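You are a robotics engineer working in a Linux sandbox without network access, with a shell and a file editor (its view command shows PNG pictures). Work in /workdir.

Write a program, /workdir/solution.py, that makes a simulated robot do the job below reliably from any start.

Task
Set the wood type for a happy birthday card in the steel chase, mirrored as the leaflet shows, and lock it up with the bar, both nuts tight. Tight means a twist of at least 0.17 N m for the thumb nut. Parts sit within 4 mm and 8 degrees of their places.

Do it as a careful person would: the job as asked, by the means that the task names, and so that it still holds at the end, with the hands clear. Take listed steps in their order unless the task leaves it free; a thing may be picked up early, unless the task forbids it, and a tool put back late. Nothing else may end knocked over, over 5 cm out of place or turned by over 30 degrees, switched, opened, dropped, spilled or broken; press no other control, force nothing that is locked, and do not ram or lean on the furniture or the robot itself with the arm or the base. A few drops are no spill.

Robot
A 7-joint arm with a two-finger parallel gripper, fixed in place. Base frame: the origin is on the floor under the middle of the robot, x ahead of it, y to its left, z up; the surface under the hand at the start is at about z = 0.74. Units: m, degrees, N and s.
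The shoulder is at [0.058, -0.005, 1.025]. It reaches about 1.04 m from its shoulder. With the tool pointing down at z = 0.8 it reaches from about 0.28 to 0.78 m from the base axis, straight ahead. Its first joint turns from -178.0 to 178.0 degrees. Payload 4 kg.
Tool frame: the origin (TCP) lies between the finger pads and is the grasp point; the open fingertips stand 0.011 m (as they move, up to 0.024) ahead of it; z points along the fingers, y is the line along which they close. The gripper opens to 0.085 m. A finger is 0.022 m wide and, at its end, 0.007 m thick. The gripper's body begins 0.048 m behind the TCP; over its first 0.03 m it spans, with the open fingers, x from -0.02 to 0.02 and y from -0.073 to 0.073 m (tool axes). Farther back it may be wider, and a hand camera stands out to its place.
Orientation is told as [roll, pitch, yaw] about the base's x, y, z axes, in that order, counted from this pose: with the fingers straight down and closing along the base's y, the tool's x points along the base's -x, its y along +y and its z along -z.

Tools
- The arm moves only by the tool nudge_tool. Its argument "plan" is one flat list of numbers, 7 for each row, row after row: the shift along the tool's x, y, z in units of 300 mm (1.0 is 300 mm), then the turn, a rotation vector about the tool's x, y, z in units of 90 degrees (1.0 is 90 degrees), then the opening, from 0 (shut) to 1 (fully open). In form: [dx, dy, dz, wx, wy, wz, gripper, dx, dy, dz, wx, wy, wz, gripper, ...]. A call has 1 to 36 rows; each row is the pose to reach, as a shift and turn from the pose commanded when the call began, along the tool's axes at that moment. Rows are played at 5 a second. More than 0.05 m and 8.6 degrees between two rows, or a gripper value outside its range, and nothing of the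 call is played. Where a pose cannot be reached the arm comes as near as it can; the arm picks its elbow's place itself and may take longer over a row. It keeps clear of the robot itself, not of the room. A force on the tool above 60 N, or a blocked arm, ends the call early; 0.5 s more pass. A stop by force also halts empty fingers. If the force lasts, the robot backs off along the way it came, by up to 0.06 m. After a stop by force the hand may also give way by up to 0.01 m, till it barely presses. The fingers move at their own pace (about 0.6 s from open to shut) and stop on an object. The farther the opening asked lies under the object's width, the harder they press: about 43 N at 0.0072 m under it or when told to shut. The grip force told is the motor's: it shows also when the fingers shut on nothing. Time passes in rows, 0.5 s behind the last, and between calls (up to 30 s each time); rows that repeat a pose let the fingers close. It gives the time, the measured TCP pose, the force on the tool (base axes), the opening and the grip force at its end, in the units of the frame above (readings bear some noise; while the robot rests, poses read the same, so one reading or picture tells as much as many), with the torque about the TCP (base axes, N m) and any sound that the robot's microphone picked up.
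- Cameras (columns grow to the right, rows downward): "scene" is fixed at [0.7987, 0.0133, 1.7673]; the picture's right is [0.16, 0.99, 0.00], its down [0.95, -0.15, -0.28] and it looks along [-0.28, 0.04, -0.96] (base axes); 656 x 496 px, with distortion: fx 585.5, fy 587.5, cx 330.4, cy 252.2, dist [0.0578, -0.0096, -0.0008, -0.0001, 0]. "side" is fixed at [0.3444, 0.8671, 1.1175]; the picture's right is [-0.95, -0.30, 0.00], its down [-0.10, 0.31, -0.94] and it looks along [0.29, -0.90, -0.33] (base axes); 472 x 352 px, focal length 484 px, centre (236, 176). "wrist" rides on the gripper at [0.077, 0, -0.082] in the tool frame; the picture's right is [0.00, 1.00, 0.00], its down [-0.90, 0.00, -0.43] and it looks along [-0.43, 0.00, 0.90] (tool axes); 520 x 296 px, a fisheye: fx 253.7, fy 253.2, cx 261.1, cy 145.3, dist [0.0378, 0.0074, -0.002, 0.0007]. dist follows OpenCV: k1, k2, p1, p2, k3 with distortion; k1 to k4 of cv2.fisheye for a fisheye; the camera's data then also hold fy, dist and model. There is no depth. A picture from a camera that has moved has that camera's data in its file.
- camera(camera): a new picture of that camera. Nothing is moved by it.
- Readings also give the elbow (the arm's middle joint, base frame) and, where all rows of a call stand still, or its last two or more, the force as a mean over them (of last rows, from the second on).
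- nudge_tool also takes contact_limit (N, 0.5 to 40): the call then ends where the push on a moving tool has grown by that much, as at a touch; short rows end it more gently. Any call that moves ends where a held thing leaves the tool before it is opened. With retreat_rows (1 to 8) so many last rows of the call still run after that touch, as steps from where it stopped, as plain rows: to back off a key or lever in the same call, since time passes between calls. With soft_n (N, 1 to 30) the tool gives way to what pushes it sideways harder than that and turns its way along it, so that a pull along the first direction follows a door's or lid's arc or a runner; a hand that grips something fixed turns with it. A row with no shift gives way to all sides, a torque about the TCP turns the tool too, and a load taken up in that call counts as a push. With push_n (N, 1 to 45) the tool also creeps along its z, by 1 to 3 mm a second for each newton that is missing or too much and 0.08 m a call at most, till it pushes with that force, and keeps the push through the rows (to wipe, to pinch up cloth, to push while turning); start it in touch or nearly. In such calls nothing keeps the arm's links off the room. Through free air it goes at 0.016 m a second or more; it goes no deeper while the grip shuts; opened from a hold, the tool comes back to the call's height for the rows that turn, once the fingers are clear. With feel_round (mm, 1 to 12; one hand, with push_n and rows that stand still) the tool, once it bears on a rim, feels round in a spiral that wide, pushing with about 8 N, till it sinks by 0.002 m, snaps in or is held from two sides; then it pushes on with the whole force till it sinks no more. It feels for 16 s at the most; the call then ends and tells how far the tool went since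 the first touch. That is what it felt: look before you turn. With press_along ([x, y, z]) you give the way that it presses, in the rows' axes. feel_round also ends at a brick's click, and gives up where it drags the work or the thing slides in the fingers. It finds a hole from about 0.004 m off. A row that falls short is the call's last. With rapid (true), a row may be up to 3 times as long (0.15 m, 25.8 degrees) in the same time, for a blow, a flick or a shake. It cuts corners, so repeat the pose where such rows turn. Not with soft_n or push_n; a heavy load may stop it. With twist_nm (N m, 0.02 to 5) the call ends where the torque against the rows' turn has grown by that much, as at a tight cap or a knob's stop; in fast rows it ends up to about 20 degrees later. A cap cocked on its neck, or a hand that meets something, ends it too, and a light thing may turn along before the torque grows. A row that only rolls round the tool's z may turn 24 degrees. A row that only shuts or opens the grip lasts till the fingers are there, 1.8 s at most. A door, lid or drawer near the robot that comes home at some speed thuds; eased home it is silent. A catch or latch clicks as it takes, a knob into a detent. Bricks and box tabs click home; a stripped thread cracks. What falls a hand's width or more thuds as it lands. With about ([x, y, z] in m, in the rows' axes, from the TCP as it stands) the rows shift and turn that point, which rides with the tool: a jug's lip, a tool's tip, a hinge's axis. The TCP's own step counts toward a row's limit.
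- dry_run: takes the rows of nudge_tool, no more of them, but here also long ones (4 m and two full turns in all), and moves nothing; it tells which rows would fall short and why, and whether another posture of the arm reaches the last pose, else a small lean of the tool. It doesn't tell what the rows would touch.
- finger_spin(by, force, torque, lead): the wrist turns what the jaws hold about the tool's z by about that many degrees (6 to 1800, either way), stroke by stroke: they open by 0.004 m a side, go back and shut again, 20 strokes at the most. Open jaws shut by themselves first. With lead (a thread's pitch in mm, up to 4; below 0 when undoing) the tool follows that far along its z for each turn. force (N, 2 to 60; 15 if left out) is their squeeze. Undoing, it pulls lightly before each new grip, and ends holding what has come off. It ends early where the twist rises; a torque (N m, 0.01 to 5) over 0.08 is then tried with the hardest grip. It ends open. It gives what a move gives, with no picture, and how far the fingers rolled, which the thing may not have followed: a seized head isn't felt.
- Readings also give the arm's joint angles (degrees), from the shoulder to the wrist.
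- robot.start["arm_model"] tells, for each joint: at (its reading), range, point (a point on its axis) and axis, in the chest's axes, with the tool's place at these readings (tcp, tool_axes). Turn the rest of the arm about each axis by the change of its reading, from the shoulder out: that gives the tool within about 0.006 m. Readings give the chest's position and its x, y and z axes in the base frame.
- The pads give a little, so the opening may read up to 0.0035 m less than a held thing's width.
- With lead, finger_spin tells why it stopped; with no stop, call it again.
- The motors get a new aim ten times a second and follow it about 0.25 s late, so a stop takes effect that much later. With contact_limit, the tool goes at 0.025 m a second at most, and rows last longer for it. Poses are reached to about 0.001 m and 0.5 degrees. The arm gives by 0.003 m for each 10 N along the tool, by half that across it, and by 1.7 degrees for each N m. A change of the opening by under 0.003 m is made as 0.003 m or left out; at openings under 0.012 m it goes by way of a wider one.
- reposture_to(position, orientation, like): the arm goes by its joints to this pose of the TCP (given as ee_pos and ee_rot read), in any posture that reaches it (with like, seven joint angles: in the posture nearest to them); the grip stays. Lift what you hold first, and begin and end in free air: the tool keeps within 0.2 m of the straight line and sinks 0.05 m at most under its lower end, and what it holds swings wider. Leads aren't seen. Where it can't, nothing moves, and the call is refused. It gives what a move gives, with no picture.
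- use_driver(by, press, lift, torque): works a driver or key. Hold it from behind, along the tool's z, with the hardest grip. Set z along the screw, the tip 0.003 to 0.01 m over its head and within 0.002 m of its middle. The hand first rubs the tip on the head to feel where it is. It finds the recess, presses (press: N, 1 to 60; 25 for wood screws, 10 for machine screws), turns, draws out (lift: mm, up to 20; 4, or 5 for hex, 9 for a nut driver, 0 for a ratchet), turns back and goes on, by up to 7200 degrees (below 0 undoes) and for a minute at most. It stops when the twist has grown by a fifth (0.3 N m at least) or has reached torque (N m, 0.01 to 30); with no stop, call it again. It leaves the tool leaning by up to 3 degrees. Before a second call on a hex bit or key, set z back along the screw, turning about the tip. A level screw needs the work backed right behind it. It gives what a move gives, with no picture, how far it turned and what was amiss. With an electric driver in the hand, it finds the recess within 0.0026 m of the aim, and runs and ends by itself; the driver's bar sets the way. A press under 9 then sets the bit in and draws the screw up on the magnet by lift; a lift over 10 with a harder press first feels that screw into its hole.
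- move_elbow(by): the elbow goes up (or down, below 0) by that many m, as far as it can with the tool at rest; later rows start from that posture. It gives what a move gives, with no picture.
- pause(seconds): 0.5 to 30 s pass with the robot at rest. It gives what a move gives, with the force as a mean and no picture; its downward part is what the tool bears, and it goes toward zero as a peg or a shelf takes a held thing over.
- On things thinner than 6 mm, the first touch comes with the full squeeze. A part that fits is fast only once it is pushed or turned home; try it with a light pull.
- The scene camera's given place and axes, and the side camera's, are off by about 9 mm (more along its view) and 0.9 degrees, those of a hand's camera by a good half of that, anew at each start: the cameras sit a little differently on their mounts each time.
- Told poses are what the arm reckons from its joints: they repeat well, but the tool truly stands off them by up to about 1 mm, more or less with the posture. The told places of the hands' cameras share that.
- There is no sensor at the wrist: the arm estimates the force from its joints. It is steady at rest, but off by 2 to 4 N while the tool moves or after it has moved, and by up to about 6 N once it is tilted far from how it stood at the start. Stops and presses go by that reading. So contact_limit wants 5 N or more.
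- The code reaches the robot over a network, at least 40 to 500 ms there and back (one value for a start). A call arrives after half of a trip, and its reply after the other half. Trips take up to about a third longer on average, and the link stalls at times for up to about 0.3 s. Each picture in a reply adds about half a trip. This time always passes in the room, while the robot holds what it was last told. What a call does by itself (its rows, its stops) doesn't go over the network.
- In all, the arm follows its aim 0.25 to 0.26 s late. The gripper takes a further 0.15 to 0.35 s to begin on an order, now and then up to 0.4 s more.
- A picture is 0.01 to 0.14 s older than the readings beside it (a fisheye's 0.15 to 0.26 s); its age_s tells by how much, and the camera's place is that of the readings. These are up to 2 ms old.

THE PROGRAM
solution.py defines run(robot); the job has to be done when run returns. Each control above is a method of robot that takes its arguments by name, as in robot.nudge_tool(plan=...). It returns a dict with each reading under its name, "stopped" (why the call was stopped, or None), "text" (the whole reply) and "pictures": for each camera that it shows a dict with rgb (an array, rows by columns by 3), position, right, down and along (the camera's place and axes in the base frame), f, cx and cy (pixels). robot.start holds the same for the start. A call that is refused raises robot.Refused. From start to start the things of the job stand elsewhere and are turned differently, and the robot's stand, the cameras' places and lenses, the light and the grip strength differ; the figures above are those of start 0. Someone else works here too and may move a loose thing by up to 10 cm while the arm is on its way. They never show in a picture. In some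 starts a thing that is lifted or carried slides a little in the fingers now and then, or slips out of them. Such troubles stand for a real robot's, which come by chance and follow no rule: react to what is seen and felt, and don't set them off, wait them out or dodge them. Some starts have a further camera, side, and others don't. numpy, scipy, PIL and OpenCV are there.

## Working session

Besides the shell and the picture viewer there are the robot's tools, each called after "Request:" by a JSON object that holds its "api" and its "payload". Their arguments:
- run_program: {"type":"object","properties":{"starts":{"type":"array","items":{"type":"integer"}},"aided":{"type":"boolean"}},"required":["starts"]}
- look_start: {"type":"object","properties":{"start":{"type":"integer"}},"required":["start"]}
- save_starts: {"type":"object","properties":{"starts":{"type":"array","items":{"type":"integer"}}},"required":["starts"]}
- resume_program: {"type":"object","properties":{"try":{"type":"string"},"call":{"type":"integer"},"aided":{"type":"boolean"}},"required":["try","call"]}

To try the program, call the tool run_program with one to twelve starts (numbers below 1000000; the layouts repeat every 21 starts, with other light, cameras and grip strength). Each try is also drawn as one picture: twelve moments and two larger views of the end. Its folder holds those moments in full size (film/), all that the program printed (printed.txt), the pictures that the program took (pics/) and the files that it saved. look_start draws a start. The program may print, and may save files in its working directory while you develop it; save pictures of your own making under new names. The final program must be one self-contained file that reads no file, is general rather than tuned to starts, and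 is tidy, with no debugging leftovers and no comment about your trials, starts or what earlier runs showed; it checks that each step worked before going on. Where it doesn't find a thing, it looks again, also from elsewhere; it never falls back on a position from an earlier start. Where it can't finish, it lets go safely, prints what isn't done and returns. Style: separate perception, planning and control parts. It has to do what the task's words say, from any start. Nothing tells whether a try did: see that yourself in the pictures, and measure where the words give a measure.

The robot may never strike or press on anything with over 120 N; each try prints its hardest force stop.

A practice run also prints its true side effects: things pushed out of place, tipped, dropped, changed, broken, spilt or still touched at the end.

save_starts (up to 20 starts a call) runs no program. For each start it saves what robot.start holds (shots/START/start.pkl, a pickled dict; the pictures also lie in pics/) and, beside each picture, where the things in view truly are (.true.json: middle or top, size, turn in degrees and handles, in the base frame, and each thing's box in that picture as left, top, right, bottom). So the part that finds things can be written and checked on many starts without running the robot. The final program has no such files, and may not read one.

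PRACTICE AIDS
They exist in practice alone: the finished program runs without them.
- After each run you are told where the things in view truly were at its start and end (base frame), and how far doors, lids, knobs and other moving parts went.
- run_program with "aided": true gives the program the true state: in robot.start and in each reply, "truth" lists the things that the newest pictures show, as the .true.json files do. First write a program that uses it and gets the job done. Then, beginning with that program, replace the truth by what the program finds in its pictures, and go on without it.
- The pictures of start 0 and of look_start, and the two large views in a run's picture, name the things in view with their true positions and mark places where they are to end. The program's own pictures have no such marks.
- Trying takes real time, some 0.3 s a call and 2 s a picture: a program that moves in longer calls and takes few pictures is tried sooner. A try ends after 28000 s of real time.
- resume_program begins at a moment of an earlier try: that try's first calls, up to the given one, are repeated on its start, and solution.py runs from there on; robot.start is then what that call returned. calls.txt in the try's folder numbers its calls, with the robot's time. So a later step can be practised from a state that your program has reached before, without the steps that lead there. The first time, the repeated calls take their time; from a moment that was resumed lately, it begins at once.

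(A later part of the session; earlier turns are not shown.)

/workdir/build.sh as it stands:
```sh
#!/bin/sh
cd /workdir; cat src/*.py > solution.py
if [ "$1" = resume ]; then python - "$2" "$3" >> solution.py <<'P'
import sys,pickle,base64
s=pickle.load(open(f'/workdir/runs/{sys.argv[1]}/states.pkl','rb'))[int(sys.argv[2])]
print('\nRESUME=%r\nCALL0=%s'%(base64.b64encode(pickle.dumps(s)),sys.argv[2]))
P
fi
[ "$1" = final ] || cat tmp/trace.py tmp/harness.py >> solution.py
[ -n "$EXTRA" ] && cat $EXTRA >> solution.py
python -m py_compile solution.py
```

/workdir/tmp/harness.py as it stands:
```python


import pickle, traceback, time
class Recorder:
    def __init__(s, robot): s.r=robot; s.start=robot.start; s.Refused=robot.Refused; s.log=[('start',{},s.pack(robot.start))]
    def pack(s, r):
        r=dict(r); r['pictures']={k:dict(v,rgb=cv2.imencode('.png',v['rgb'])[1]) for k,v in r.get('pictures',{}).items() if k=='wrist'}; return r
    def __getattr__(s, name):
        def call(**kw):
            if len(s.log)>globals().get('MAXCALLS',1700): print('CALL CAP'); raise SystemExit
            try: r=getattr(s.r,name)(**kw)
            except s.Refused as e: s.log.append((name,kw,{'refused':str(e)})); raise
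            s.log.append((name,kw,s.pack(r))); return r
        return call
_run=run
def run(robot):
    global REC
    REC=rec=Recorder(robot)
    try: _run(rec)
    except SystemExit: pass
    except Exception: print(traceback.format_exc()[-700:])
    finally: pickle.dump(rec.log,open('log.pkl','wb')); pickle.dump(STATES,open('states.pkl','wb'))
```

```bash
cd /workdir; cat src/40_plan.py src/50_arm.py
```

```text
# =============================================================================
# Planning: reach, clearance and routes
# =============================================================================

SHOULDER = np.array([0.06, 0.0, 1.0247])
UPPER_ARM, FOREARM = 0.421, 0.314
WRIST = np.array([0, 0, -0.3095])
CARRY_HEIGHT = 0.048
CLUTTER_HEIGHT = 0.105


def bearing(p):
    return np.arctan2(p[1] - SHOULDER[1], p[0] - SHOULDER[0])


def outward(p):
    return np.array([np.cos(bearing(p)), np.sin(bearing(p)), 0])


def wrist_angles(hand):
    """About what the last three joints read at this pose, with the elbow up."""
    line = hand.apply(WRIST) - SHOULDER
    span, across = np.linalg.norm(line), unit(np.cross(UP, line))
    dip = np.arccos(np.clip((span ** 2 + FOREARM ** 2 - UPPER_ARM ** 2) / (2 * span * FOREARM), -1, 1))
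    forearm, (x, y, z) = turn(dip * across) @ line / span, hand.R.T
    hinge = unit(np.cross(forearm, z))
    hinge *= np.sign(hinge @ across + 0.7)
    return np.arctan2([np.cross(hinge, across) @ forearm, np.cross(forearm, z) @ hinge, hinge @ x],
                      [hinge @ across, forearm @ z, -hinge @ y])


def reachable(hand):
    """Whether the joints have play to spare at this pose. A hand that is laid far over needs more of the last one's."""
    limits = np.array([105, 110, 155]) * DEG + np.array([-0.5, 0, 0.18]) * hand.tilt
    return 0.33 < np.linalg.norm(hand.apply(WRIST) - SHOULDER) < 0.72 and np.all(abs(wrist_angles(hand)) < limits)


def winding(hand, joint):
    """The hand's yaw, counted as far round as goes with that reading of the last joint."""
    about = joint + bearing(hand.p) - np.pi
    return about + wrap(yaw_and_lean(hand)[0] - about)


@functools.lru_cache(100)
def hand_skin(opening):
    """Points on the hand, for an opening in whole mm, and the room that each of them wants."""
    points, margins = [], []
    wants = [(3, 1.0), (4, 1.5), (7, 3), (9, 4)] * 2 + [(12, 6)] * 2 + [(12, 8), (22, 10)]
    for (low, high), (spacing, margin) in zip(finger_boxes(opening * MM) + PALM_BOXES + WRIST_BOXES, wants):
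        axes = [np.linspace(a, b, int((b - a) / spacing) + 2) for a, b in zip(low, high)]
        grid = np.stack(np.meshgrid(*axes), -1).reshape(-1, 3)
        skin = grid[np.any((grid == low) | (grid == high), 1)]
        points.append(skin)
        margins.append(np.full(len(skin), margin))
    return np.vstack(points) * MM, np.concatenate(margins) * MM


def room(points, margins, things, table):
    """By how much the points keep more than their margins from the table and the things (0.02 at most)."""
    margins = np.broadcast_to(margins, len(points))
    least = min(0.02, (points[:, 2] - margins).min() - table)
    for thing in things:
        close = np.linalg.norm(points - thing.middle, axis=1) < thing.shape.radius + 0.03
        if close.any():
            spare = 0.012 if thing.shape is LEAFLET else 0
            least = min(least, (thing.distance(points[close]) - margins[close]).min() - spare)
    return least


def clearance(hand, opening, things, table):
    points, margins = hand_skin(round(opening / MM))
    return room(hand.apply(points), margins, things, table)


def is_over_work(hand, bench):
    """Whether the hand keeps to the work, or else high enough for whatever stands about it."""
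    points = hand.apply(hand_skin(round(MAX_OPENING / MM))[0])
    low = points[points[:, 2] < bench.table + CLUTTER_HEIGHT]
    return not len(low) or not bench.all(CHASE) or bench.beyond_work(low).max() < 0.06


def interpolate(start, joint, goals, pace):
    """Poses along straight legs, such that the wrist never turns through the end of its range."""
    p, yaw, lean = start.p, winding(start, joint), yaw_and_lean(start)[1]
    path = []
    for goal in goals:
        to_yaw, to_lean = yaw_and_lean(goal)
        to_yaw = yaw + wrap(to_yaw - yaw)
        if abs(to_yaw - yaw) > 30 * DEG or abs(to_yaw + np.pi - bearing(goal.p)) > 200 * DEG:
            to_yaw = winding(goal, wrist_angles(goal)[2])
        swing = abs(to_yaw - yaw) + np.linalg.norm(to_lean - lean)
        count = int(max(np.linalg.norm(goal.p - p) / pace, swing / (8 * DEG))) + 1
        for t in np.arange(1, count + 1) / count:
            path.append(hand_pose(p + t * (goal.p - p), yaw + t * (to_yaw - yaw), lean + t * (to_lean - lean)))
        p, yaw, lean = goal.p, to_yaw, to_lean
    return path


def raised(hand, opening, load, height):
    """The hand lifted, if need be, so that neither it nor its load hangs below that height."""
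    points = hand_skin(round(opening / MM))[0]
    if load:
        points = np.vstack([points, load.pose.apply(load.shape.corners)])
    return hand.shifted(max(0, height - hand.apply(points)[:, 2].min()) * UP)


def route(start, joint, goal, opening, load, bench):
    """Poses that lead up, across and down to the goal, clear of everything; None if there are none."""
    def is_clear(hand):
        return (clearance(hand, opening, bench.things, bench.table) > 0.004 and is_over_work(hand, bench) and
                (not load or room((hand @ load.pose).apply(load.shape.points), 0.006, bench.things, bench.table) > 0))

    for free_tilt, extra in itertools.product((35 * DEG, np.pi), (0, 0.02, 0.06, 0.15, 0.27)):
        first, last = (raised(pose, opening, load, bench.table + CARRY_HEIGHT + extra) for pose in (start, goal))
        hub = np.r_[bench.chase.pose.p[:2], max(first.p[2], last.p[2])] if bench.all(CHASE) else first.p
        upright = [hand_pose(pose.p, yaw_and_lean(pose)[0]) for pose in (first, last)]
        for via in ([], [Pose(hub, first.R), Pose(hub, last.R)], upright):
            path = interpolate(first, joint, [*via, last], 0.04)[:-1]
            if all(hand.tilt < free_tilt or reachable(hand) for hand in path) and all(map(is_clear, path)):
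                legs = [first, *via, last, goal]
                return [pose for pose, before in zip(legs, [start, *legs]) if abs(before.step_to(pose)).max() > 1e-4]
    return None


# =============================================================================
# Planning: where to look from
# =============================================================================

def facing(target, distance, yaw, lean):
    """The hand pose that has the target at that distance, in the part of the picture above the fingers."""
    hand = hand_pose((0, 0, 0), yaw, lean)
    eye = hand @ CAMERA_IN_HAND
    return hand.shifted(target - distance * eye.R @ unit(np.array([0, -0.15, 1])) - eye.p)


def can_look(hand, bench):
    return (reachable(hand) and is_over_work(hand, bench)
            and clearance(hand, MAX_OPENING, bench.things, bench.table) > 0.015)


def overview_poses(swing=0):
    """High places that see the whole table between them, all swung round the robot by so many degrees."""
    poses = []
    for radius, angle, lean in [(0.48, 0, 8), (0.48, -42, 8), (0.66, -34, 22), (0.66, -11, 22), (0.66, 11, 22),
                                (0.66, 34, 22), (0.48, 42, 8)]:
        out = turn((angle + swing) * DEG * UP)[:, 0]
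        hand = hand_pose((0, 0, 0), (angle + swing) * DEG + np.pi, np.cross(out, UP) * lean * DEG)
        poses.append(hand.shifted(np.r_[SHOULDER[:2], 1.18] + radius * out - hand.apply(CAMERA_IN_HAND.p)))
    return poses


def poses_around(target, bench):
    """Places all round a target, turned and leaned in many ways, from which the camera's seat shows."""
    poses = []
    for swing, roll, pitch in [(135, 0, 0), (90, 0, 25), (45, 0, -12), (0, 25, 10), (0, -25, 10), (-45, 0, -12),
                               (-90, 0, 25), (-135, 0, 0)]:
        yaw = bearing(target) + np.pi + swing * DEG
        lean = turn(yaw * UP) @ [roll * DEG, pitch * DEG, 0]
        options = (facing(target, distance, yaw, lean + more * DEG * np.cross(outward(target), UP))
                   for more in (0, 10, 20) for distance in (0.21, 0.26, 0.32))
        poses += itertools.islice((hand for hand in options if can_look(hand, bench)), 1)
    return poses


def poses_over(target, offsets, distance, bench, yaw=None):
    """Like poses that look at the target, shifted by the offsets (away from the robot, and to its left)."""
    neutral = bearing(target) + np.pi
    yaws = ([] if yaw is None else [yaw]) + [neutral + swing * DEG for swing in (0, 45, -45, 90, -90, 140, -140)]
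    for farther, lean, yaw in itertools.product((0, 0.05, 0.12), (8, 0, 20, 32, 45), yaws):
        hand = facing(target, distance + farther, yaw, lean * DEG * np.cross(outward(target), UP))
        poses = [hand.shifted(turn(yaw * UP) @ [-ahead, -left, 0]) for ahead, left in offsets]
        if all(can_look(pose, bench) for pose in poses):
            return poses
    return []


def poses_beside(thing, bench):
    """Places that see a thing aslant from its four sides, as far as they can be reached, and one from above."""
    poses, across = poses_over(thing.middle, [(0, 0)], 0.16, bench), np.cross(outward(thing.middle), UP)
    for k in range(4):
        side = turn((thing.heading + k * 90 * DEG) * UP)[:, 0]
        yaws = sorted((thing.heading + (k + 1) * 90 * DEG + half for half in (0, np.pi)),
                      key=lambda yaw: abs(wrist_angles(hand_pose(thing.middle, yaw))[2]))
        options = (facing(thing.middle, height, yaw, lean * DEG * across).shifted(aside * side)
                   for height, aside in [(0.16, 0.14), (0.2, 0.14), (0.17, 0.09), (0.24, 0.14)]
                   for lean in (0, 15, 30) for yaw in yaws)
        poses += itertools.islice((hand for hand in options if can_look(hand, bench)), 1)
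    return poses


# =============================================================================
# Control: the arm
# =============================================================================

class Trouble(Exception):
    """A step did not work out; the job goes on from a fresh look."""


class Lost(Trouble):
    """Things stand so unlike what was known that the whole table wants a fresh look."""


class Arm:
    """Moves the hand to poses in the base frame and takes pictures."""

    def __init__(self, robot):
        self.robot, self.camera = robot, Camera()
        self.asked = MAX_OPENING
        self.load = None
        self._read(robot.start)
        self.aim = self.pose

    def _read(self, reply):
        self.reply = reply
        self.pose = Pose(reply["ee_pos"], Rotation.from_euler("xyz", reply["ee_rot"], True).as_matrix() @ FINGERS_DOWN)
        self.opening, self.twist, self.joint = reply["opening"], reply["moment"][2], reply["joint angles"][6] * DEG

    def _play(self, path, **guards):
        """One call of rows. They count from the pose last commanded, which is kept track of as `aim`."""
        rows = []
        for pose in path:
            step = self.aim.inv() @ pose
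            rotvec = Rotation.from_matrix(step.R).as_rotvec()
            rows += [*(step.p / 0.3), *(rotvec / (90 * DEG)), self.asked / MAX_OPENING]
        try:
            self._read(self.robot.nudge_tool(plan=[float(value) for value in rows], **guards))
        except self.robot.Refused as refusal:
            raise Trouble(str(refusal)) from refusal
        stopped = self.reply["stopped"] or ("out of reach" if "out of reach" in self.reply["text"] else None)
        miss = path[-1].step_to(self.pose)
        if stopped or np.linalg.norm(miss[:3]) > 5 * MM:
            self.aim = self.pose
        else:
            self.aim = path[-1] if guards else path[-1].moved(0.25 * miss)
        return stopped

    def move(self, *goals, pace=0.04, rest=0, **guards):
        """Goes through the poses, `pace` m a row. Returns why it was stopped, or None."""
        path = interpolate(self.aim, self.joint, goals, pace)
        path += path[-1:] * rest
        while path:
            count = 1
            while count < min(len(path), 36) and np.linalg.norm(self.aim.step_to(path[count])[3:]) < 170 * DEG:
                count += 1
            stopped, path = self._play(path[:count], **guards), path[count:]
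            if stopped:
                return stopped
        return None

    def roll(self, angle, step, sink=0.0):
        """Turns the hand about its fingers, clockwise as it looks, `step` a row, and advances it by `sink`."""
        calls = int(abs(angle) / (160 * DEG)) + 1
        rows = int(abs(angle) / calls / step) + 1
        for _ in range(calls):
            stopped = self._play([self.aim @ Pose.flat((0, 0, t * sink), t * angle)
                                  for t in np.arange(1, rows + 1) / (rows * calls)])
            if stopped:
                raise Trouble(stopped)

    def rise(self, height):
        """Straight up, until neither the hand nor its load hangs below that height."""
        return self.move(raised(self.aim, self.opening, self.load, height), pace=0.015, rest=2)

    def straighten(self, goal):
        """Goes up, and then by the joints to a high pose, with the elbow over the line from shoulder to hand."""
        self.move(hand_pose([*self.pose.p[:2], max(self.pose.p[2], goal.p[2] + 0.02)], *yaw_and_lean(self.pose)))
        angles = Rotation.from_matrix(goal.R @ FINGERS_DOWN).as_euler("xyz", True)
        with contextlib.suppress(self.robot.Refused):
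            self._read(self.robot.reposture_to(position=goal.p.tolist(), orientation=angles.tolist(),
                                               like=[float(bearing(goal.p) / DEG), 10, 0, 100, 0, 60, 0]))
            self.aim = self.pose

    def wrist_has_flipped(self):
        """Whether the wrist bends the other way than planned, as it may after the hand was laid far over."""
        return self.reply["joint angles"][5] < 0 and wrist_angles(self.pose)[1] > 15 * DEG

    def lift_elbow(self):
        """The elbow sinks to one side as the hand turns; this brings it back up, away from the leaflet."""
        line = unit(self.pose.apply(WRIST) - SHOULDER)
        bend = np.cross(line, np.cross(self.reply["elbow"] - SHOULDER, line))
        highest = np.linalg.norm(bend) * np.hypot(*line[:2])
        if bend[2] < 0.88 * highest:
            with contextlib.suppress(self.robot.Refused):
                self._read(self.robot.move_elbow(by=float(highest - bend[2])))

    def grip(self, opening):
        self.asked = float(np.clip(opening, 0, MAX_OPENING))
        self._play([self.aim] * 3)

    def grips(self, width):
        return -4.5 * MM < self.opening - width < 2.5 * MM

    def look(self):
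        riders = [Thing(Shape("hand", fill=finger_boxes(self.opening) + PALM_BOXES), self.pose)]
        picture = self.robot.camera(camera="wrist")["pictures"]["wrist"]
        return View(picture, self.pose, self.camera, riders)
```

```bash
cd /workdir; cat src/45_grasp.py
```

```text
# =============================================================================
# Planning: the forme, and how each part gets to its place in it
# =============================================================================

ROWS = (("*YPPAH*", 1), ("YADHTRIB", -1))
SPARE_TYPE = ("E", "L")
ROW_GAP = 8.0


@dataclass(eq=False)
class Slot:
    """A place in the chase. Type is set from one wall on; `row` tells on which side of the spacer."""
    name: str
    shape: Shape
    pose: Pose
    let_go: float = 0.0
    row: int = 0
    first: bool = False


def forme():
    """All places in the order of the leaflet's steps, in the chase's frame."""
    def at(x, y, z=0.0):
        return Pose(np.array([x, y, PLATE_TOP + z]) * MM)

    slots = [Slot("the spacer", SPACER, at(0, PIN_Y))]
    for letters, row in ROWS:
        edge = -WALL_X
        for i, letter in enumerate(letters):
            block = BLOCKS[letter]
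            place = at(edge + block.width / 2, PIN_Y + row * (9 + block.LENGTH / 2))
            name = f"{letter} in the {'top' if row > 0 else 'bottom'} row"
            slots.append(Slot(name, block, place, 4 * MM, row, i == 0))
            edge += block.width
    slots.append(Slot("the bar", BAR, at(0, STUD_Y)))
    return slots + [Slot(f"the {side} nut", NUT, at(x, STUD_Y, 7), 6 * MM)
                    for side, x in (("left", -STUD_X), ("right", STUD_X))]


def alike(shape):
    """The turns about its own z after which a part does just as well."""
    count = 12 if shape is NUT else 2 if getattr(shape, "reversible", True) else 1
    return [Pose.flat((0, 0, 0), k * 2 * np.pi / count) for k in range(count)]


def is_in_place(thing, slot, chase):
    """Whether a part sits in that place. A nut may still stand high on its stud, and type a little aside:
    the next block and the bar push it home, and a full forme leaves it no room to be off."""
    seen = slot.pose.inv() @ chase.pose.inv() @ thing.pose
    x, y, z = seen.p / MM
    twist = min(abs(wrap(seen.yaw - other.yaw)) for other in alike(slot.shape)) / DEG
    if thing.shape is not slot.shape or thing.side != 0:
        return False
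    if slot.shape is NUT:
        return np.hypot(x, y) < 2.8 and -2.5 < z < 9 and seen.tilt < 8 * DEG
    if slot.row:
        return -3 < x < ROW_GAP - 1 and abs(y) < 4.5 and abs(z) < 2.2 and twist < 10 and seen.tilt < 6 * DEG
    return np.hypot(x, y) < 2.8 and abs(z) < 2.2 and max(twist, seen.tilt / DEG) < 2


@dataclass(eq=False)
class Grasp:
    """Where the hand is in the part's frame, and the part's width between the pads.

    A part that leans may be taken with the hand `askew` to it; the pads then square it up.
    """
    hand: Pose
    width: float
    cost: float = 0.0
    askew: Pose = None

    @property
    def open(self):
        return self.width + 7 * MM

    @property
    def taking(self):
        """The grasp as it is before the fingers shut."""
        return Grasp(self.askew, self.width + 3 * MM) if self.askew else self


def handles_of(part):
    """The boxes by which a part may be held, and how many mm the fingertips may reach down each, best first."""
    shape = part.shape
    if shape is NUT:
        return [(box(12, 2 if part.side else 12, (0, 10)) * MM, (5.2, 4.2, 3))]
    if shape is BAR:
        return [(shape.boxes[1], (11, 9, 7, 5))] + [(shape.boxes[0], (6.5, 4.7))] * bool(part.side)
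    depths = (10, 8, 4.2) if shape is SPACER else (7.5, 6, 10, 3.8)
    return [((shape.low, shape.high) if part.side else shape.boxes[0], depths)]


def covered(grasp, low, high):
    """How many square mm of a box's face the front of a pad lies on."""
    pad = np.mgrid[-10.5:11, 0:1, -14.5:0].reshape(3, -1).T * MM + fingertip(grasp.width) * UP
    points = grasp.hand.apply(pad)
    return np.all((points > low) & (points < high), 1).sum()


def grasps_of(part, rolls):
    """For each way to turn the hand to a part, the grasps that differ in depth and in place along the pads."""
    for roll, (handle, depths) in itertools.product(rolls, handles_of(part)):
        for family in square_grasps(part, *handle, depths):
            rolled = (rolled_upright(grasp, roll * DEG, part, *handle) for grasp in family)
            yield list(filter(None, rolled)) if roll else family


def rolled_upright(grasp, roll, part, low, high):
    """The grasp taken with the pads rolled that far toward upright; None if there is no need, or too little hold."""
    _, y, z = (part.pose @ grasp.hand).R[2]
    depth = fingertip(grasp.width) - grasp.hand.local(list(itertools.product(*zip(low, high))))[:, 2].min()
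    if abs(np.arctan2(y, -z)) < roll - 5 * DEG or depth - grasp.width / 2 * np.sin(roll) < 3 * MM:
        return None
    pivot = Pose((fingertip(grasp.width) - depth / 2) * UP)
    askew = grasp.hand @ pivot @ Pose(R=turn([roll * np.sign(y), 0, 0])) @ pivot.inv()
    return Grasp(grasp.hand, grasp.width, grasp.cost, askew)


def square_grasps(part, low, high, depths):
    """Those families of grasps in which the pads lie flat on a box of the part."""
    half, up = (high - low) / 2, part.shape.rests[part.side].R[2].round() * np.sign(np.cos(part.slant))
    farther = {SPACER: (20, 35), BAR: (8.5, 10.5)}.get(part.shape, ())
    slides = [0] + [sign * slide for slide in (2, 4, 6.5, *farther) for sign in (1, -1)]
    if part.shape is NUT and part.side == 0:
        closings = [(turn(k * 15 * DEG * UP)[:, 0], 2 * half[0]) for k in range(24)]
    else:
        closings = [(sign * axis, 2 * size) for axis, size in zip(np.eye(3), half) for sign in (1, -1)
                    if axis @ up == 0 and size < 0.03]
    closings.sort(key=lambda closing: round(abs(part.pose.R[2] @ closing[0]), 1))
    for pitch in (0, 7, -7, 14, -14, 22, -22, 30, -30, 40, -40, 50, -50, 60, -60):
        for y, width in closings:
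            z = -turn(pitch * DEG * y) @ up
            x = np.cross(y, z)
            to_face = (half / np.maximum(abs(z), 1e-6)).min()
            touching = Pose((low + high) / 2 - (to_face + fingertip(width)) * z, np.c_[x, y, z])
            family = [Grasp(touching @ Pose([slide * MM, 0, depth * MM]), width, abs(slide) + 3 * rank)
                      for rank, depth in enumerate(depths) for slide in slides]
            yield sorted((grasp for grasp in family if covered(grasp, low, high) > 20), key=lambda grasp: grasp.cost)


def hover(hand, opening, load, bench):
    """Where the hand waits and looks before it goes down to that pose."""
    return raised(hand.shifted(0.03 * UP), opening, load, bench.table + CARRY_HEIGHT)


def can_reach(pose, grasp, bench):
    hand = pose @ grasp.hand
    return (-hand.R[2, 2] > np.cos(64 * DEG) and reachable(hand) and reachable(hand.shifted(0.05 * UP))
            and (hand.tilt < 25 * DEG or is_over_work(hand, bench)))


def grasp_room(part, grasp, others, bench):
    """The room that the hand has about a part: open, shut, and on its way from above."""
    hand, everything = part.pose @ grasp.hand, [part, *others]
    least = np.inf
    for pose, opening, things in [(hand, grasp.open, everything), (hand, grasp.width, others),
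                                  (hand.shifted(0.012 * UP), grasp.open, everything)]:
        least = min(least, clearance(pose, opening, things, bench.table))
        if least < -3 * MM:
            break
    return least


def awkwardness(hand, bench):
    """Least where the wrist has turn to spare and, for a part that goes into the chase, the camera is over that."""
    return (abs(wrist_angles(hand)[2]) > 125 * DEG,
            bench.over_chase(hand.p) * np.linalg.norm((hand.apply(CAMERA_IN_HAND.p) - bench.chase.pose.p)[:2]))


def plan_move(part, goals, bench, accept=lambda goal: True, rolls=(0,)):
    """A grasp that serves both where the part is and at one of the goals, as (grasp, goal); None if none does."""
    others, refused = [thing for thing in bench.things if thing is not part], []
    for wanted in (0.3 * MM, -0.5 * MM):
        for family in filter(None, grasps_of(part, rolls)):
            if not can_reach(part.pose, family[0].taking, bench):
                continue
            within = [goal for goal in goals if goal not in refused and can_reach(goal, family[0], bench)
                      and clearance(goal @ family[0].hand, family[0].open, [], bench.table) > -8 * MM]
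            within.sort(key=lambda goal: awkwardness(goal @ family[0].hand, bench))
            takes = (grasp for grasp in family if within and grasp_room(part, grasp.taking, others, bench) > wanted)
            for grasp, goal in ((grasp, goal) for grasp in takes for goal in within):
                if goal not in refused and grasp_room(Thing(part.shape, goal), grasp, others, bench) > wanted:
                    if accept(goal):
                        return grasp, goal
                    refused.append(goal)
    return None


def plan_setting(part, slot, bench):
    """The move that takes an upright part straight to its place. A nut that leans would sit askew in the fingers."""
    if part.side or part.shape is NUT and part.slant > 5 * DEG:
        return None
    place = (bench.chase.pose @ slot.pose).shifted(slot.let_go * UP)
    return plan_move(part, [place @ other for other in alike(part.shape)], bench)


def plan_resting(part, side, bench, accept=lambda goal: True):
    """A move that leaves a part on that side at a free spot."""
    return plan_move(part, free_poses(part, side, bench), bench, accept, rolls=(0, 12, 24))


def plan_staging(part, slot, bench):
    """A move to a free spot that brings a part nearer to its slot: a quarter turn toward upright, or a new heading."""
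    onward = part.shape.by_way_of.get(part.side, 0)

    def leads_on(goal):
        before, part.pose = part.pose, goal
        try:
            return bool(plan_resting(part, onward, bench) if part.side else plan_setting(part, slot, bench))
        finally:
            part.pose = before

    return part.side and plan_resting(part, onward, bench) or plan_resting(part, part.side, bench, leads_on)


def plan_dragging(part, bench):
    """For a level part that the fingers cannot get round: the shut hand's pose on top of it, and the short way by
    which it is drawn to where they can. None if there is no need or no way."""
    def can_be_taken(way):
        before, part.pose = part.pose, part.pose.shifted(way)
        try:
            return has_room(part, part, bench, -MM) and plan_resting(part, part.side, bench)
        finally:
            part.pose = before

    others = [thing for thing in bench.things if thing is not part]
    top = part.pose.apply(part.shape.corners)[:, 2].max()
    hands = [hand_pose([*part.middle[:2], top + fingertip(0)], part.heading + half) for half in (0, np.pi)]
    hand = min(hands, key=lambda hand: awkwardness(hand, bench))
    if part.slant < 3 * DEG and reachable(hand) and not plan_resting(part, part.side, bench):
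        for way in np.vstack([WAYS * length * MM for length in (6, 9, 12, 18)]) @ turn(part.heading * UP).T:
            if min(clearance(pose, 0, others, bench.table) for pose in (hand, hand.shifted(way))) > -MM:
                if can_be_taken(way):
                    return hand, way
    return None


def free_poses(part, side, bench, spots=6, headings=8):
    """Poses in which a part has room to rest on that side at a free spot, the roomiest spot first."""
    poses = [Pose.flat(spot, bearing(spot) + k * 2 * np.pi / headings) @ part.shape.rests[side]
             for spot in free_spots(part, bench, spots) for k in range(headings)]
    return [pose for pose in poses if has_room(Thing(part.shape, pose), part, bench)]


def plan_parking(part, grasp, bench):
    """Where a part that is held can be put down: at a free spot, upright if it can be, or else where it came from."""
    goals = (pose for side in range(len(part.shape.rests)) for pose in free_poses(part, side, bench))
    return next((goal for goal in goals if can_reach(goal, grasp, bench)
                 and clearance(goal @ grasp.hand, grasp.open, bench.things, bench.table) > 0), part.pose)


def swing_about(place, height):
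    """The hand's quarter turn, from laid far over to leaning back, about the middle of a nut that high over a place."""
    pivot = np.array([-7.5 * MM, 0, fingertip(NUT_WIDTH) - 2 * MM])
    hands = [hand_pose((0, 0, 0), place.yaw, pitch * DEG * place.R[:, 1]) for pitch in range(60, -31, -15)]
    return [hand.shifted(place.p + height * UP - hand.apply(pivot)) for hand in hands]


def plan_turning_over(nut, grasp, bench):
    """A free place for that swing, and the pose in which the nut that is held can be put down there; None if none."""
    for place in free_poses(nut, 0, bench, spots=15, headings=24):
        hands = swing_about(place, 6 * MM)[:1] + swing_about(place, 13 * MM) + swing_about(place, 0.05)
        if all(reachable(hand) and is_over_work(hand, bench)
               and clearance(hand, grasp.open, bench.things, bench.table) > 0 for hand in hands):
            for goal in (place @ other for other in alike(NUT)):
                if serves(grasp, Thing(NUT, goal), bench, -MM):
                    return place, goal
    return None


def serves(grasp, part, bench, wanted):
    """Whether the hand can bring a part to where it is given, holding it so."""
    return can_reach(part.pose, grasp, bench) and grasp_room(part, grasp, bench.things, bench) > wanted


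def in_the_way(slot, things, bench):
    """Those of the things that take up the room which a part needs on its way into the slot."""
    place = bench.chase.pose @ slot.pose
    path = [Thing(slot.shape, place @ Pose([x * MM, 0, z * MM]))
            for x, z in [(0, 0), (ROW_GAP * abs(slot.row), 12), (0, 25)]]
    return [thing for thing in things
            if min(step.distance(thing.pose.apply(thing.shape.points)).min() for step in path) < 0]


def neighbours(thing, things, bench):
    """Those of the things that may hem it in, nearest first. The spare type is left alone."""
    close = near(thing, things, 0.17 if bench.in_chase(thing) else 0.02)
    return sorted((other for other in close if other.shape.name not in SPARE_TYPE
                   and bench.in_chase(other) == bench.in_chase(thing)),
                  key=lambda other: np.linalg.norm(other.middle - thing.middle))


def has_room(thing, instead_of, bench, margin=3 * MM):
    points = thing.pose.apply(thing.shape.points)
    others = [other for other in bench.things if other is not instead_of]
    return room(points + 4 * MM * UP, margin, others, bench.table) > 0


def free_spots(part, bench, count):
    """Places on the mat or in the trays with most room about them, within easy reach."""
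    places = np.vstack([bench.mat, *(tray.pose.apply(Patch((0, 0), 0.06, 0.015).at(5 * MM).reshape(-1, 3))
                                     for tray in bench.all(TRAY))])
    free = np.min([box_distance(thing.pose.local(places), TRAY.boxes[1:] if thing.shape is TRAY else thing.shape.boxes)
                   for thing in bench.things if thing is not part], 0)
    worth = np.minimum(free, part.shape.radius + 0.05) - 0.3 * abs(np.linalg.norm(places[:, :2], axis=1) - 0.55)
    worth -= 0.03 * np.linalg.norm(places - bench.chase.pose.p, axis=1)
    spots = []
    for i in np.argsort(-worth):
        if len(spots) < count and free[i] > 0.025 and all(np.linalg.norm(places[i] - spot) > 0.08 for spot in spots):
            spots.append(places[i])
    return spots
```

```bash
cd /workdir; sed -n 1,300p src/60_job.py
```

```text
# =============================================================================
# Control: looking
# =============================================================================

WHOLE_TABLE = Patch((0.6, 0), (0.42, 0.75), 4 * MM)
TRIANGLE = [(-0.03, -0.06), (0.04, 0), (-0.03, 0.06)]
SQUARE = [(-0.06, -0.06), (0.05, -0.06), (0.05, 0.06), (-0.06, 0.06)]
LINE = [(0, -0.12), (0, 0), (0, 0.12)]
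LOW, ON_BOARD, ON_TYPE = 3 * MM, 10 * MM, 29 * MM


class Scout:
    """Takes the camera round and keeps the bench up to date."""

    def __init__(self, arm, bench, slots):
        self.arm, self.bench = arm, bench
        self.stock = Counter([slot.shape for slot in slots] + [BLOCKS[name] for name in SPARE_TYPE])
        self.examined = []

    def travel(self, goal, rest=2):
        arm = self.arm
        if arm.wrist_has_flipped():
            arm.straighten(overview_poses()[0])
        legs = route(arm.aim, arm.joint, goal, max(arm.opening, arm.asked), arm.load, self.bench)
        if legs is None:
            raise Trouble("there is no clear way")
        stopped = arm.move(*legs or [goal], rest=rest)
        if stopped:
            raise Trouble(stopped)
        if not arm.load:
            arm.lift_elbow()

    def look_from(self, poses):
        self.arm.asked = MAX_OPENING
        views = []
        for pose in poses:
            self.travel(pose)
            views.append(self.arm.look())
        return views

    def look_at(self, place, offsets=TRIANGLE, distance=0.22):
        place = np.r_[place[:2], self.bench.table + 0.015]
        return self.look_from(poses_over(place, offsets, distance, self.bench, yaw_and_lean(self.arm.aim)[0]))

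    def missing(self):
        return self.stock - Counter(thing.shape for thing in self.bench.things)

    def get_bearings(self):
        """Finds everything afresh. Only what was set in the chase is looked for where it was."""
        arm, bench = self.arm, self.bench
        first_time, self.examined = not bench.all(CHASE), []
        found, far = self.find_chase()
        chase = (found if first_time else bench).chase
        before, bench.things = bench.things, [chase, *found.all(LEAFLET), *filter(bench.in_chase, bench.things)]
        bench.move_chase(found.chase.pose)
        bench.discover_mat(far)
        close = self.look_from(poses_around(chase.pose.p, bench))
        bench.move_chase(fit(chase, far + close, bench.things, (9, 9, 3, 0.3, 0.3, 5), WIDE,
                             camera=arm.camera if first_time else None).pose)
        if first_time:
            bench.table = chase.pose.p[2]
        bench.review(close, chase.pose.p, CHASE.radius)
        for shape, count in [(TRAY, 2), (BOARD, 1)]:
            bench.discover(shape, far, WHOLE_TABLE, count)
        for thing in sorted(bench.all(TRAY, BOARD), key=lambda thing: thing.pose.p[1]):
            close += self.look_from(poses_over(thing.pose.p, LINE if thing.shape is BOARD else SQUARE, 0.25, bench))
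            bench.confirm(thing, close)
        self.take_stock(close, *bench.extent())
        for thing in before:
            if self.missing()[thing.shape] and bench.is_free(thing):
                self.look_again(thing.pose.p)

    def find_chase(self):
        """Looks over the whole table, from other places if need be. Returns a bench with the chase, and the views."""
        for swing in (0, 10, -10):
            self.arm.straighten(overview_poses(swing)[0])
            views = self.look_from(overview_poses(swing))
            self.arm.camera.gain = balance(views)
            found = Bench(self.bench.table)
            found.things.append(find_leaflet(views, found.table))
            found.discover(CHASE, views, WHOLE_TABLE)
            if found.all(CHASE):
                return found, views
        raise Lost("the chase is not to be seen")

    def take_stock(self, views, centre, half):
        """Adds whichever missing parts the pictures show about a place, also where they have fallen on the type."""
        bench, patch = self.bench, Patch(centre[:2], half, 1.3 * MM)
        self.seek_long_parts(views, centre, half)
        for floor in (LOW, ON_TYPE):
            doubtful = []
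            if self.missing()[NUT]:
                doubtful += bench.discover(NUT, views, patch, self.missing()[NUT], floor)
            if floor == LOW or self.missing_type():
                doubtful += bench.discover_type(views, patch, floor)
            self.examine((suspect for suspect in doubtful if self.missing()[suspect.shape]), views)
            for shape in {shape.width: shape for shape in self.missing_type()}.values():
                self.examine(bench.suspects(shape, views, patch, floor), views)

    def seek_long_parts(self, views, centre, half):
        for shape, floor in itertools.product(LONG_PARTS, (ON_BOARD, ON_TYPE)):
            if self.missing()[shape]:
                patch = Patch(centre[:2], half + shape.radius, 3 * MM)
                self.examine(self.bench.discover(shape, views, patch, floor=floor), views)

    def examine(self, suspects, views):
        """Looks from all round at up to three suspects. Those that prove to be nothing are left until a part moves."""
        def shapes_for(suspect):
            return self.missing_type() if isinstance(suspect.shape, Block) else {suspect.shape} & set(self.missing())

        def is_open_case(suspect):
            points, shapes = suspect.pose.apply(suspect.shape.points), shapes_for(suspect)
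            return shapes and self.bench.is_free(suspect) and not any(
                other.shape in shapes and other.distance(points).mean() < 3 * MM for other in self.examined)

        for suspect in itertools.islice(filter(is_open_case, suspects), 3):
            around = self.look_from(poses_beside(suspect, self.bench))
            self.bench.identify(suspect, shapes_for(suspect), around or views_of(suspect, views))
            if self.bench.is_free(suspect):
                self.examined.append(suspect)

    def reexamine(self, part):
        """Forgets how a part lies, and finds that out anew from all round."""
        around = self.look_from(poses_beside(part, self.bench))
        if around:
            self.bench.forget(part)
            self.bench.identify(part, [part.shape], around)

    def missing_type(self):
        return [shape for shape in self.missing() if isinstance(shape, Block)]

    def look_again(self, place):
        """Brings what is known about one place up to date."""
        views = self.look_at(place)
        if views:
            if self.bench.over_chase(place) and not self.bench.follow_chase(views):
                raise Lost("the chase has moved")
            self.seek_long_parts(views, place, 0.2)  # they may hide others
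            self.bench.review(views, place, 0.13)
            self.take_stock(views, place, 0.2)

    def search(self, shape, origin):
        """Looks at all the table near the work, from a place outward, until one more part of that shape is known."""
        (centre, half), known = self.bench.extent(), len(self.bench.all(shape))
        places = Patch(centre, half - 0.12, 0.18).at(self.bench.table).reshape(-1, 3)
        places = places[self.bench.beyond_work(places) < 0.15]
        for place in [origin, *sorted(places, key=lambda place: np.linalg.norm(place - origin))]:
            self.look_again(place)
            if len(self.bench.all(shape)) > known:
                return
        raise Lost("it is not to be found")

    def inspect(self):
        """Looks at the whole forme, so that what is out of place there is known to be."""
        bench = self.bench
        views = self.look_at(bench.chase.pose.p, LINE)
        if not views or not bench.follow_chase(views):
            raise Lost("the chase has moved")
        known = len(bench.things)
        bench.review(views, bench.chase.pose.p, CHASE.radius)
        if len(bench.things) < known:
            self.look_again(bench.chase.pose.p)


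# =============================================================================
# Control: handling one part
# =============================================================================

NUT_OPEN, STROKE = 0.030, 260 * DEG
MOST_STROKES = 18
TIGHT, TIMES_FELT = 0.195, 3


class Setter:
    """Picks parts up, puts them down, sets them in the chase and tightens the nuts."""

    def __init__(self, arm, bench, scout):
        self.arm, self.bench, self.scout = arm, bench, scout

    def approach(self, part, grasp):
        """Brings the open hand over a part and makes sure of it, if need be with a second look from aside."""
        arm, bench = self.arm, self.bench
        arm.asked = grasp.open
        for aside in (0, 0.05):
            self.scout.travel(hover(part.pose @ grasp.hand @ Pose([-aside, 0, 0]), grasp.open, None, bench))
            view = arm.look()
            if bench.confirm(part, [view]):
                break
        else:
            bench.forget(part)
            raise Trouble("it is not where it was")
        if isinstance(part.shape, Block) and part.side == 0 and not bench.reread(part, view):
            raise Trouble("it is not what it seemed")
        if aside:
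            self.scout.travel(hover(part.pose @ grasp.hand, grasp.open, None, bench))

    def pick(self, part, grasp):
        arm, bench = self.arm, self.bench
        self.approach(part, grasp.taking)
        hand = part.pose @ grasp.taking.hand
        if arm.move(hand.shifted(0.015 * UP), hand, pace=0.005, contact_limit=8):
            raise Trouble("the hand met something")
        arm.grip(0)
        if not arm.grips(grasp.width):
            arm.grip(grasp.taking.open)
            raise Trouble("the grip missed")
        held = arm.pose.inv() @ hand @ grasp.hand.inv()
        off_middle = (held @ grasp.hand).apply(fingertip(grasp.width) * UP)[1]
        arm.load = Thing(part.shape, held.shifted([0, -off_middle, 0]))
        bench.forget(part)
        self.lift(part, grasp)

    def lift(self, part, grasp):
        """Lifts the load off what it rests on. One that has caught there is let go of again."""
        arm = self.arm
        rested = arm.pose @ arm.load.pose
        pace, limit = (0.002, 8) if part.shape is NUT else (0.005, 20)
        if arm.move(arm.aim.shifted(0.02 * UP), pace=pace, contact_limit=limit):
            self.release(part, grasp, rested)
            raise Trouble("it did not come up with the hand")

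    def carry(self, grasp, goal):
        """Takes the load over a goal and sees how it sits in the hand by now. Returns the picture."""
        arm = self.arm
        self.scout.travel(hover(goal @ arm.load.pose.inv(), arm.opening, arm.load, self.bench))
        view = arm.look()
        held = find_in_hand(arm.load, view) if arm.grips(grasp.width) else None
        if held is None:
            raise Trouble("it is no longer held as it was")
        arm.load, grasp.hand = held, held.pose.inv()
        if not serves(grasp, Thing(held.shape, goal), self.bench, -2.5 * MM):
            raise Trouble("it has slid too far in the fingers")
        view.riders.append(Thing(held.shape, arm.pose @ held.pose))
        return view

    def release(self, part, grasp, pose):
        """Lets go of the load, which comes to rest at that pose, and lifts the hand off it."""
        arm = self.arm
        arm.grip(max(grasp.open, arm.opening + 5 * MM))
        arm.load, part.pose = None, pose
        self.bench.things.append(part)
        arm.move(hover(arm.aim, grasp.open, None, self.bench), pace=0.015, rest=2)

    def put_down(self, part, grasp, goal):
        """Lowers the load, from over the goal, until it touches down."""
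        arm = self.arm
        hand = goal @ arm.load.pose.inv()
        arm.move(hand.shifted(0.02 * UP), hand.shifted(-MM * UP), pace=0.003, contact_limit=6)
        self.release(part, grasp, goal)

    def shift(self, part, grasp, goal):
        """Moves a part to another place outside the chase."""
        self.pick(part, grasp)
        self.deliver(part, grasp, goal)

    def deliver(self, part, grasp, goal):
        self.carry(grasp, goal)
        self.put_down(part, grasp, goal)
        if not self.bench.confirm(part, [self.arm.look()]):
            self.bench.forget(part)
            raise Trouble("it did not stay as it was put down")

    def drag(self, part, hand, way):
        """Sets the shut fingers lightly on top of a part and draws it along."""
        arm = self.arm
        arm.asked = 0
        self.scout.travel(hover(hand, 0, None, self.bench))
        arm.move(hand.shifted(0.01 * UP), hand.shifted(-4 * MM * UP), pace=0.003, contact_limit=5)
        pressing = arm.aim.shifted(-2 * MM * UP)
        arm.move(pressing, pressing, pressing.shifted(way + 3 * MM * unit(way)), pace=0.002)
        arm.rise(self.bench.table + CARRY_HEIGHT)
        self.bench.forget(part)
        self.scout.look_again(part.pose.p)

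    def park(self, part, grasp):
        """Gets rid of a load that cannot be taken to its goal."""
        arm = self.arm
        arm.grip(0)
        if arm.opening > 2 * MM:
            goal = plan_parking(part, grasp, self.bench)
            self.scout.travel(hover(goal @ arm.load.pose.inv(), arm.opening, arm.load, self.bench))
            self.put_down(part, grasp, goal)
        arm.load = None

    def set_in(self, part, grasp, goal, slot):
        """Takes a part to its slot. Where it does not go down, it is lifted, looked at and tried again."""
        arm, bench = self.arm, self.bench
        way_round = Pose(R=turn(round((bench.chase.pose.inv() @ goal).yaw / DEG) * DEG * UP))
        self.pick(part, grasp)
        slid_down = 0
        for dx, dy in [(0, 0), (0, 0), (1.2, 0), (0, -1.2), (-1.2, 0), (0, 1.2)]:
            if not bench.follow_chase([self.carry(grasp, goal)]):
                raise Lost("the chase has moved")
            place = bench.chase.pose @ slot.pose

            def hand_at(x, y, z):
                return place @ Pose(np.array([x + dx, y + dy, z]) * MM) @ way_round @ arm.load.pose.inv()
```

```bash
cd /workdir; sed -n 301,600p src/60_job.py
```

```text
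            def too_high():
                if not arm.grips(grasp.width):
                    raise Trouble("it left the fingers")
                return (place.local((arm.pose @ arm.load.pose).p)[2] - slot.let_go) / MM

            (self.slide_into_row if slot.row else self.lower_onto_pins)(slot, hand_at)
            if slot.shape is NUT and too_high() < -1.5:
                slid_down += 1
            elif too_high() < 1.8:
                self.release(part, grasp, place.shifted(slot.let_go * UP * (slot.shape is NUT)) @ way_round)
                return self.check_place(part, slot)
            self.lift(part, grasp)
            if slid_down == 2:
                break
        if slot.shape is NUT:  # its thread starts from one face only
            self.turn_over(part, grasp)
        raise Trouble("it does not go in")

    def check_place(self, part, slot):
        bench, view = self.bench, self.arm.look()
        bench.follow_chase([view])
        if not bench.confirm(part, [view]):
            bench.forget(part)
        if part not in bench.things or not is_in_place(part, slot, bench.chase):
            raise Trouble("it does not sit in its place")

    def slide_into_row(self, slot, hand_at):
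        """Down beside its place, over to the spacer, down along it, and up against the row; then it eases off."""
        arm, depth = self.arm, slot.let_go / MM
        beside, along, against = (ROW_GAP, 1.5 * slot.row), 2.0 if slot.first else 1.0, -0.4 * slot.row
        if (arm.move(hand_at(*beside, 27), pace=0.01)
                or arm.move(hand_at(*beside, 12.8), pace=0.004, contact_limit=8)
                or arm.move(*(hand_at(along, against, z) for z in (12.8, depth)), pace=0.002, contact_limit=10)):
            return
        arm.move(hand_at(-0.6, against, depth), hand_at(-0.6, against, depth), hand_at(0.6, 0.3 * slot.row, depth),
                 pace=0.002, contact_limit=14)

    def lower_onto_pins(self, slot, hand_at):
        """Straight down. The bar first comes in from the front, and so pushes the type up to the spacer."""
        arm = self.arm
        way = [(-6.5, 28), (-6.5, 18.4), (0.7, 18.4), (0, 18.4)] if slot.shape is BAR else [(0, 13)]
        if not arm.move(*(hand_at(0, y, z) for y, z in way), pace=0.004, rest=1, contact_limit=10):
            arm.move(hand_at(0, 0, -0.5), pace=0.002, contact_limit=6 if slot.shape is NUT else 8)

    def turn_over(self, nut, grasp):
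        """Puts down the nut that is held, stands it on its rim, takes it anew and lays it on its other face."""
        arm, bench = self.arm, self.bench
        plan = plan_turning_over(nut, grasp, bench)
        if not plan:
            raise Trouble("there is no room to turn it over")
        self.deliver(nut, grasp, plan[1])
        place = Pose([*nut.pose.p[:2], plan[0].p[2]], plan[0].R)
        flat, on_rim, aloft = (swing_about(place, height * MM) for height in (5.3, 12.3, 20))
        self.scout.travel(hover(flat[0], grasp.open, None, bench))
        for approach in (flat[:1], on_rim[::-1]):
            if arm.move(*approach, pace=0.005, contact_limit=10):
                raise Trouble("the hand met something")
            self.take_nut()
            arm.move(*aloft, pace=0.005)
            arm.move(on_rim[-1], pace=0.002, contact_limit=6)
            arm.grip(NUT_OPEN)

    def tighten(self, nut, slot):
        """Turns a nut down its stud, stroke by stroke, until it stands the twist asked for; False if it never does."""
        arm, bench = self.arm, self.bench

        def ready():
            seat = (bench.chase.pose @ slot.pose).p
            tips = max(nut.pose.p[2] + 2 * MM, seat[2] + 5 * MM)
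            return hand_pose([*seat[:2], tips + fingertip(NUT_WIDTH)], bearing(seat) + np.pi + STROKE / 2)

        arm.asked = NUT_OPEN
        self.scout.travel(hover(ready(), NUT_OPEN, None, bench))
        felt = 0
        for stroke in range(MOST_STROKES):
            view = arm.look()
            bench.follow_chase([view])
            seat = bench.chase.pose @ slot.pose
            if not bench.gauge(nut, seat, view):
                raise Trouble("it is not seen on its stud")
            if arm.move(ready(), pace=0.005, contact_limit=8):
                raise Trouble("the hand met something")
            if seat.local(nut.pose.p)[2] > (1.2 if stroke < 10 else 2.5) * MM:
                self.take_nut()
                arm.roll(STROKE, 14 * DEG, MM)
                turned = STROKE
            else:
                felt, turned = self.feel_for_twist(felt)
            arm.grip(NUT_OPEN)
            if felt >= TIMES_FELT:
                arm.rise(bench.table + CARRY_HEIGHT)
                return True
            arm.roll(-turned, 20 * DEG)
        return False

    def take_off(self, nut, grasp):
        """Lifts a nut that only spins on its stud off that, and turns it over."""
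        self.pick(nut, grasp)
        self.turn_over(nut, grasp)
        raise Trouble("it does not get tight")

    def take_nut(self):
        self.arm.grip(0)
        if not self.arm.grips(NUT_WIDTH):
            self.arm.grip(NUT_OPEN)
            raise Trouble("the grip missed")

    def feel_for_twist(self, felt, steps=32):
        """One slow stroke, which counts on how often the nut has stood the twist; tells that and how far it went.

        The arm's reading drifts as it moves, so a twist is measured by how much it drops when the fingers open.
        """
        arm = self.arm
        idle = arm.twist
        self.take_nut()
        for step in range(1, steps + 1):
            arm.roll(STROKE / steps, 10 * DEG, 0.7 * MM / steps)
            held = arm.twist
            if held - idle > 0.15:
                arm.grip(NUT_OPEN)
                idle = arm.twist
                felt += held - idle > TIGHT
                if felt >= TIMES_FELT:
                    break
                self.take_nut()
        return felt, STROKE * step / steps


# =============================================================================
# Control: the job
# =============================================================================

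MOST_STEPS, MOST_SETBACKS = 200, 11


class Job:
    """Fills the slots in their order, and looks again whenever a step has not worked."""

    def __init__(self, robot):
        self.arm, self.bench, self.slots = Arm(robot), Bench(), forme()
        self.scout = Scout(self.arm, self.bench, self.slots)
        self.setter = Setter(self.arm, self.bench, self.scout)
        self.tight, self.in_hand, self.last_place = set(), (None, None), self.arm.pose.p

    def occupant(self, slot):
        return next((t for t in self.bench.all(slot.shape) if is_in_place(t, slot, self.bench.chase)), None)

    def seated(self):
        return [self.occupant(slot) for slot in self.slots]

    def to_do(self):
        if not self.bench.all(CHASE):
            return self.slots
        return [slot for slot in self.slots if not self.occupant(slot) or slot.shape is NUT and slot not in self.tight]

    def fill(self, slot):
        """Brings a slot one move nearer to being done."""
        bench, setter = self.bench, self.setter
        earlier = self.slots[:self.slots.index(slot)]
        done = [self.occupant(other) for other in earlier]
        bench.fast = done if slot.shape is NUT else done[:1]
        nut = self.occupant(slot)
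        if nut and setter.tighten(nut, slot):
            bench.fast.append(nut)
            return self.tight.add(slot)
        if nut:
            return self.handle(setter.take_off, nut, plan_resting(nut, 0, bench)[:1])
        for other, thing in zip(earlier, done):
            if slot.row and other.row == slot.row:
                thing.pose = bench.chase.pose @ other.pose  # where this block is about to push it
        movable = [thing for thing in bench.things if thing.shape not in FIXTURES and thing not in bench.fast]
        seated = self.seated()
        blocking = [thing for thing in movable if bench.in_chase(thing) and thing not in seated]
        blocking += in_the_way(slot, [thing for thing in movable if thing not in done + blocking], bench)
        parts = [thing for thing in blocking if thing.shape is slot.shape][:1]
        for thing in blocking:
            if thing not in parts:
                return self.make_room([thing, *neighbours(thing, movable, bench)])
        parts = parts or [thing for thing in bench.all(slot.shape) if thing not in seated]
        if not parts:
            return self.scout.search(slot.shape, self.last_place)
        for part in parts:
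            plan = plan_setting(part, slot, bench)
            if plan:
                return self.handle(setter.set_in, part, plan, slot)
        for part in parts:
            plan = plan_staging(part, slot, bench)
            if plan:
                return self.handle(setter.shift, part, plan)
        plan = plan_dragging(parts[0], bench)
        if plan:
            return self.handle(setter.drag, parts[0], plan)
        return self.make_room(blocking + neighbours(parts[0], movable, bench))

    def make_room(self, things):
        """Takes the first of these things that can be gripped out of the way, and sees what it has left behind."""
        for thing in things:
            plan = plan_resting(thing, thing.side, self.bench)
            if plan:
                self.handle(self.setter.shift, thing, plan)
                return self.scout.look_again(self.last_place)
        raise Trouble("the hand has no room")

    def handle(self, action, part, plan, *more):
        self.in_hand, self.last_place, self.scout.examined = (part, plan[0]), part.pose.p, []
        action(part, *plan, *more)

    def empty_hand(self):
        if self.arm.load:
            self.setter.park(*self.in_hand)
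        self.arm.rise(self.bench.table + CARRY_HEIGHT)

    def recover(self, afresh):
        bench, place = self.bench, self.arm.pose.p
        self.empty_hand()
        part, self.in_hand = self.in_hand[0], (None, None)
        if part in bench.things and (part.side or not isinstance(part.shape, Block)) and part not in self.seated():
            self.scout.reexamine(part)
        if afresh or not bench.all(CHASE):
            self.scout.get_bearings()
        else:
            self.scout.look_again(place)

    def work(self):
        """Returns why the job was given up, or None once it is done."""
        setbacks, inspected, due = Counter(), False, self.scout.get_bearings
        for _ in range(MOST_STEPS):
            slot = next(iter(self.to_do()), None)
            try:
                if due:
                    due()
                    due = None
                elif self.slots[-1] in self.tight:
                    self.bench.fast = self.bench.all(NUT)
                    self.scout.inspect()
                    return "it does not look right" if self.to_do() else None
                elif slot.shape in (BAR, NUT) and not self.occupant(slot) and not inspected:
                    self.scout.inspect()
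                    inspected = True
                else:
                    inspected = False
                    self.fill(slot)
            except Exception as trouble:  # whatever went wrong, the hand is emptied and the work looked at again
                setbacks[slot] += 1
                if setbacks[slot] > MOST_SETBACKS:
                    return str(trouble)
                afresh = type(trouble) is not Trouble or due == self.scout.get_bearings or setbacks[slot] % 3 == 0
                due = functools.partial(self.recover, afresh)
        return "it takes too many moves"

    def stand_back(self):
        """Leaves the hand empty, open and well above the work."""
        try:
            self.empty_hand()
        except Trouble:
            self.arm.move(self.arm.aim.shifted(-0.3 * UP), pace=0.004, contact_limit=6)
            self.arm.grip(self.arm.opening + 0.01)
            self.arm.load = None
        self.arm.rise(self.bench.table + 0.12)
        self.arm.grip(MAX_OPENING)


def run(robot):
    job = Job(robot)
    reason = job.work()
    job.stand_back()
    if reason:
        print(f"Stopped ({reason}). Not done: {', '.join(slot.name for slot in job.to_do())}.")
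    else:
        print("The type is set and locked up, and both nuts are tight.")
```

```bash
cd /workdir; ./build.sh final; awk 'length>120' solution.py | wc -l; wc -l solution.py; grep -n "open(\|pickle\|print(" solution.py; md5sum solution.py; rm -rf tmp/src_047; cp -r src tmp/src_047; cp solution.py tmp/solution_047.py
```

```text
0
2288 solution.py
1372:    def open(self):
2286:        print(f"Stopped ({reason}). Not done: {', '.join(slot.name for slot in job.to_do())}.")
2288:        print("The type is set and locked up, and both nuts are tight.")
e4cb8ab78f04a389ef60e7bde4b1cc9b  solution.py
```

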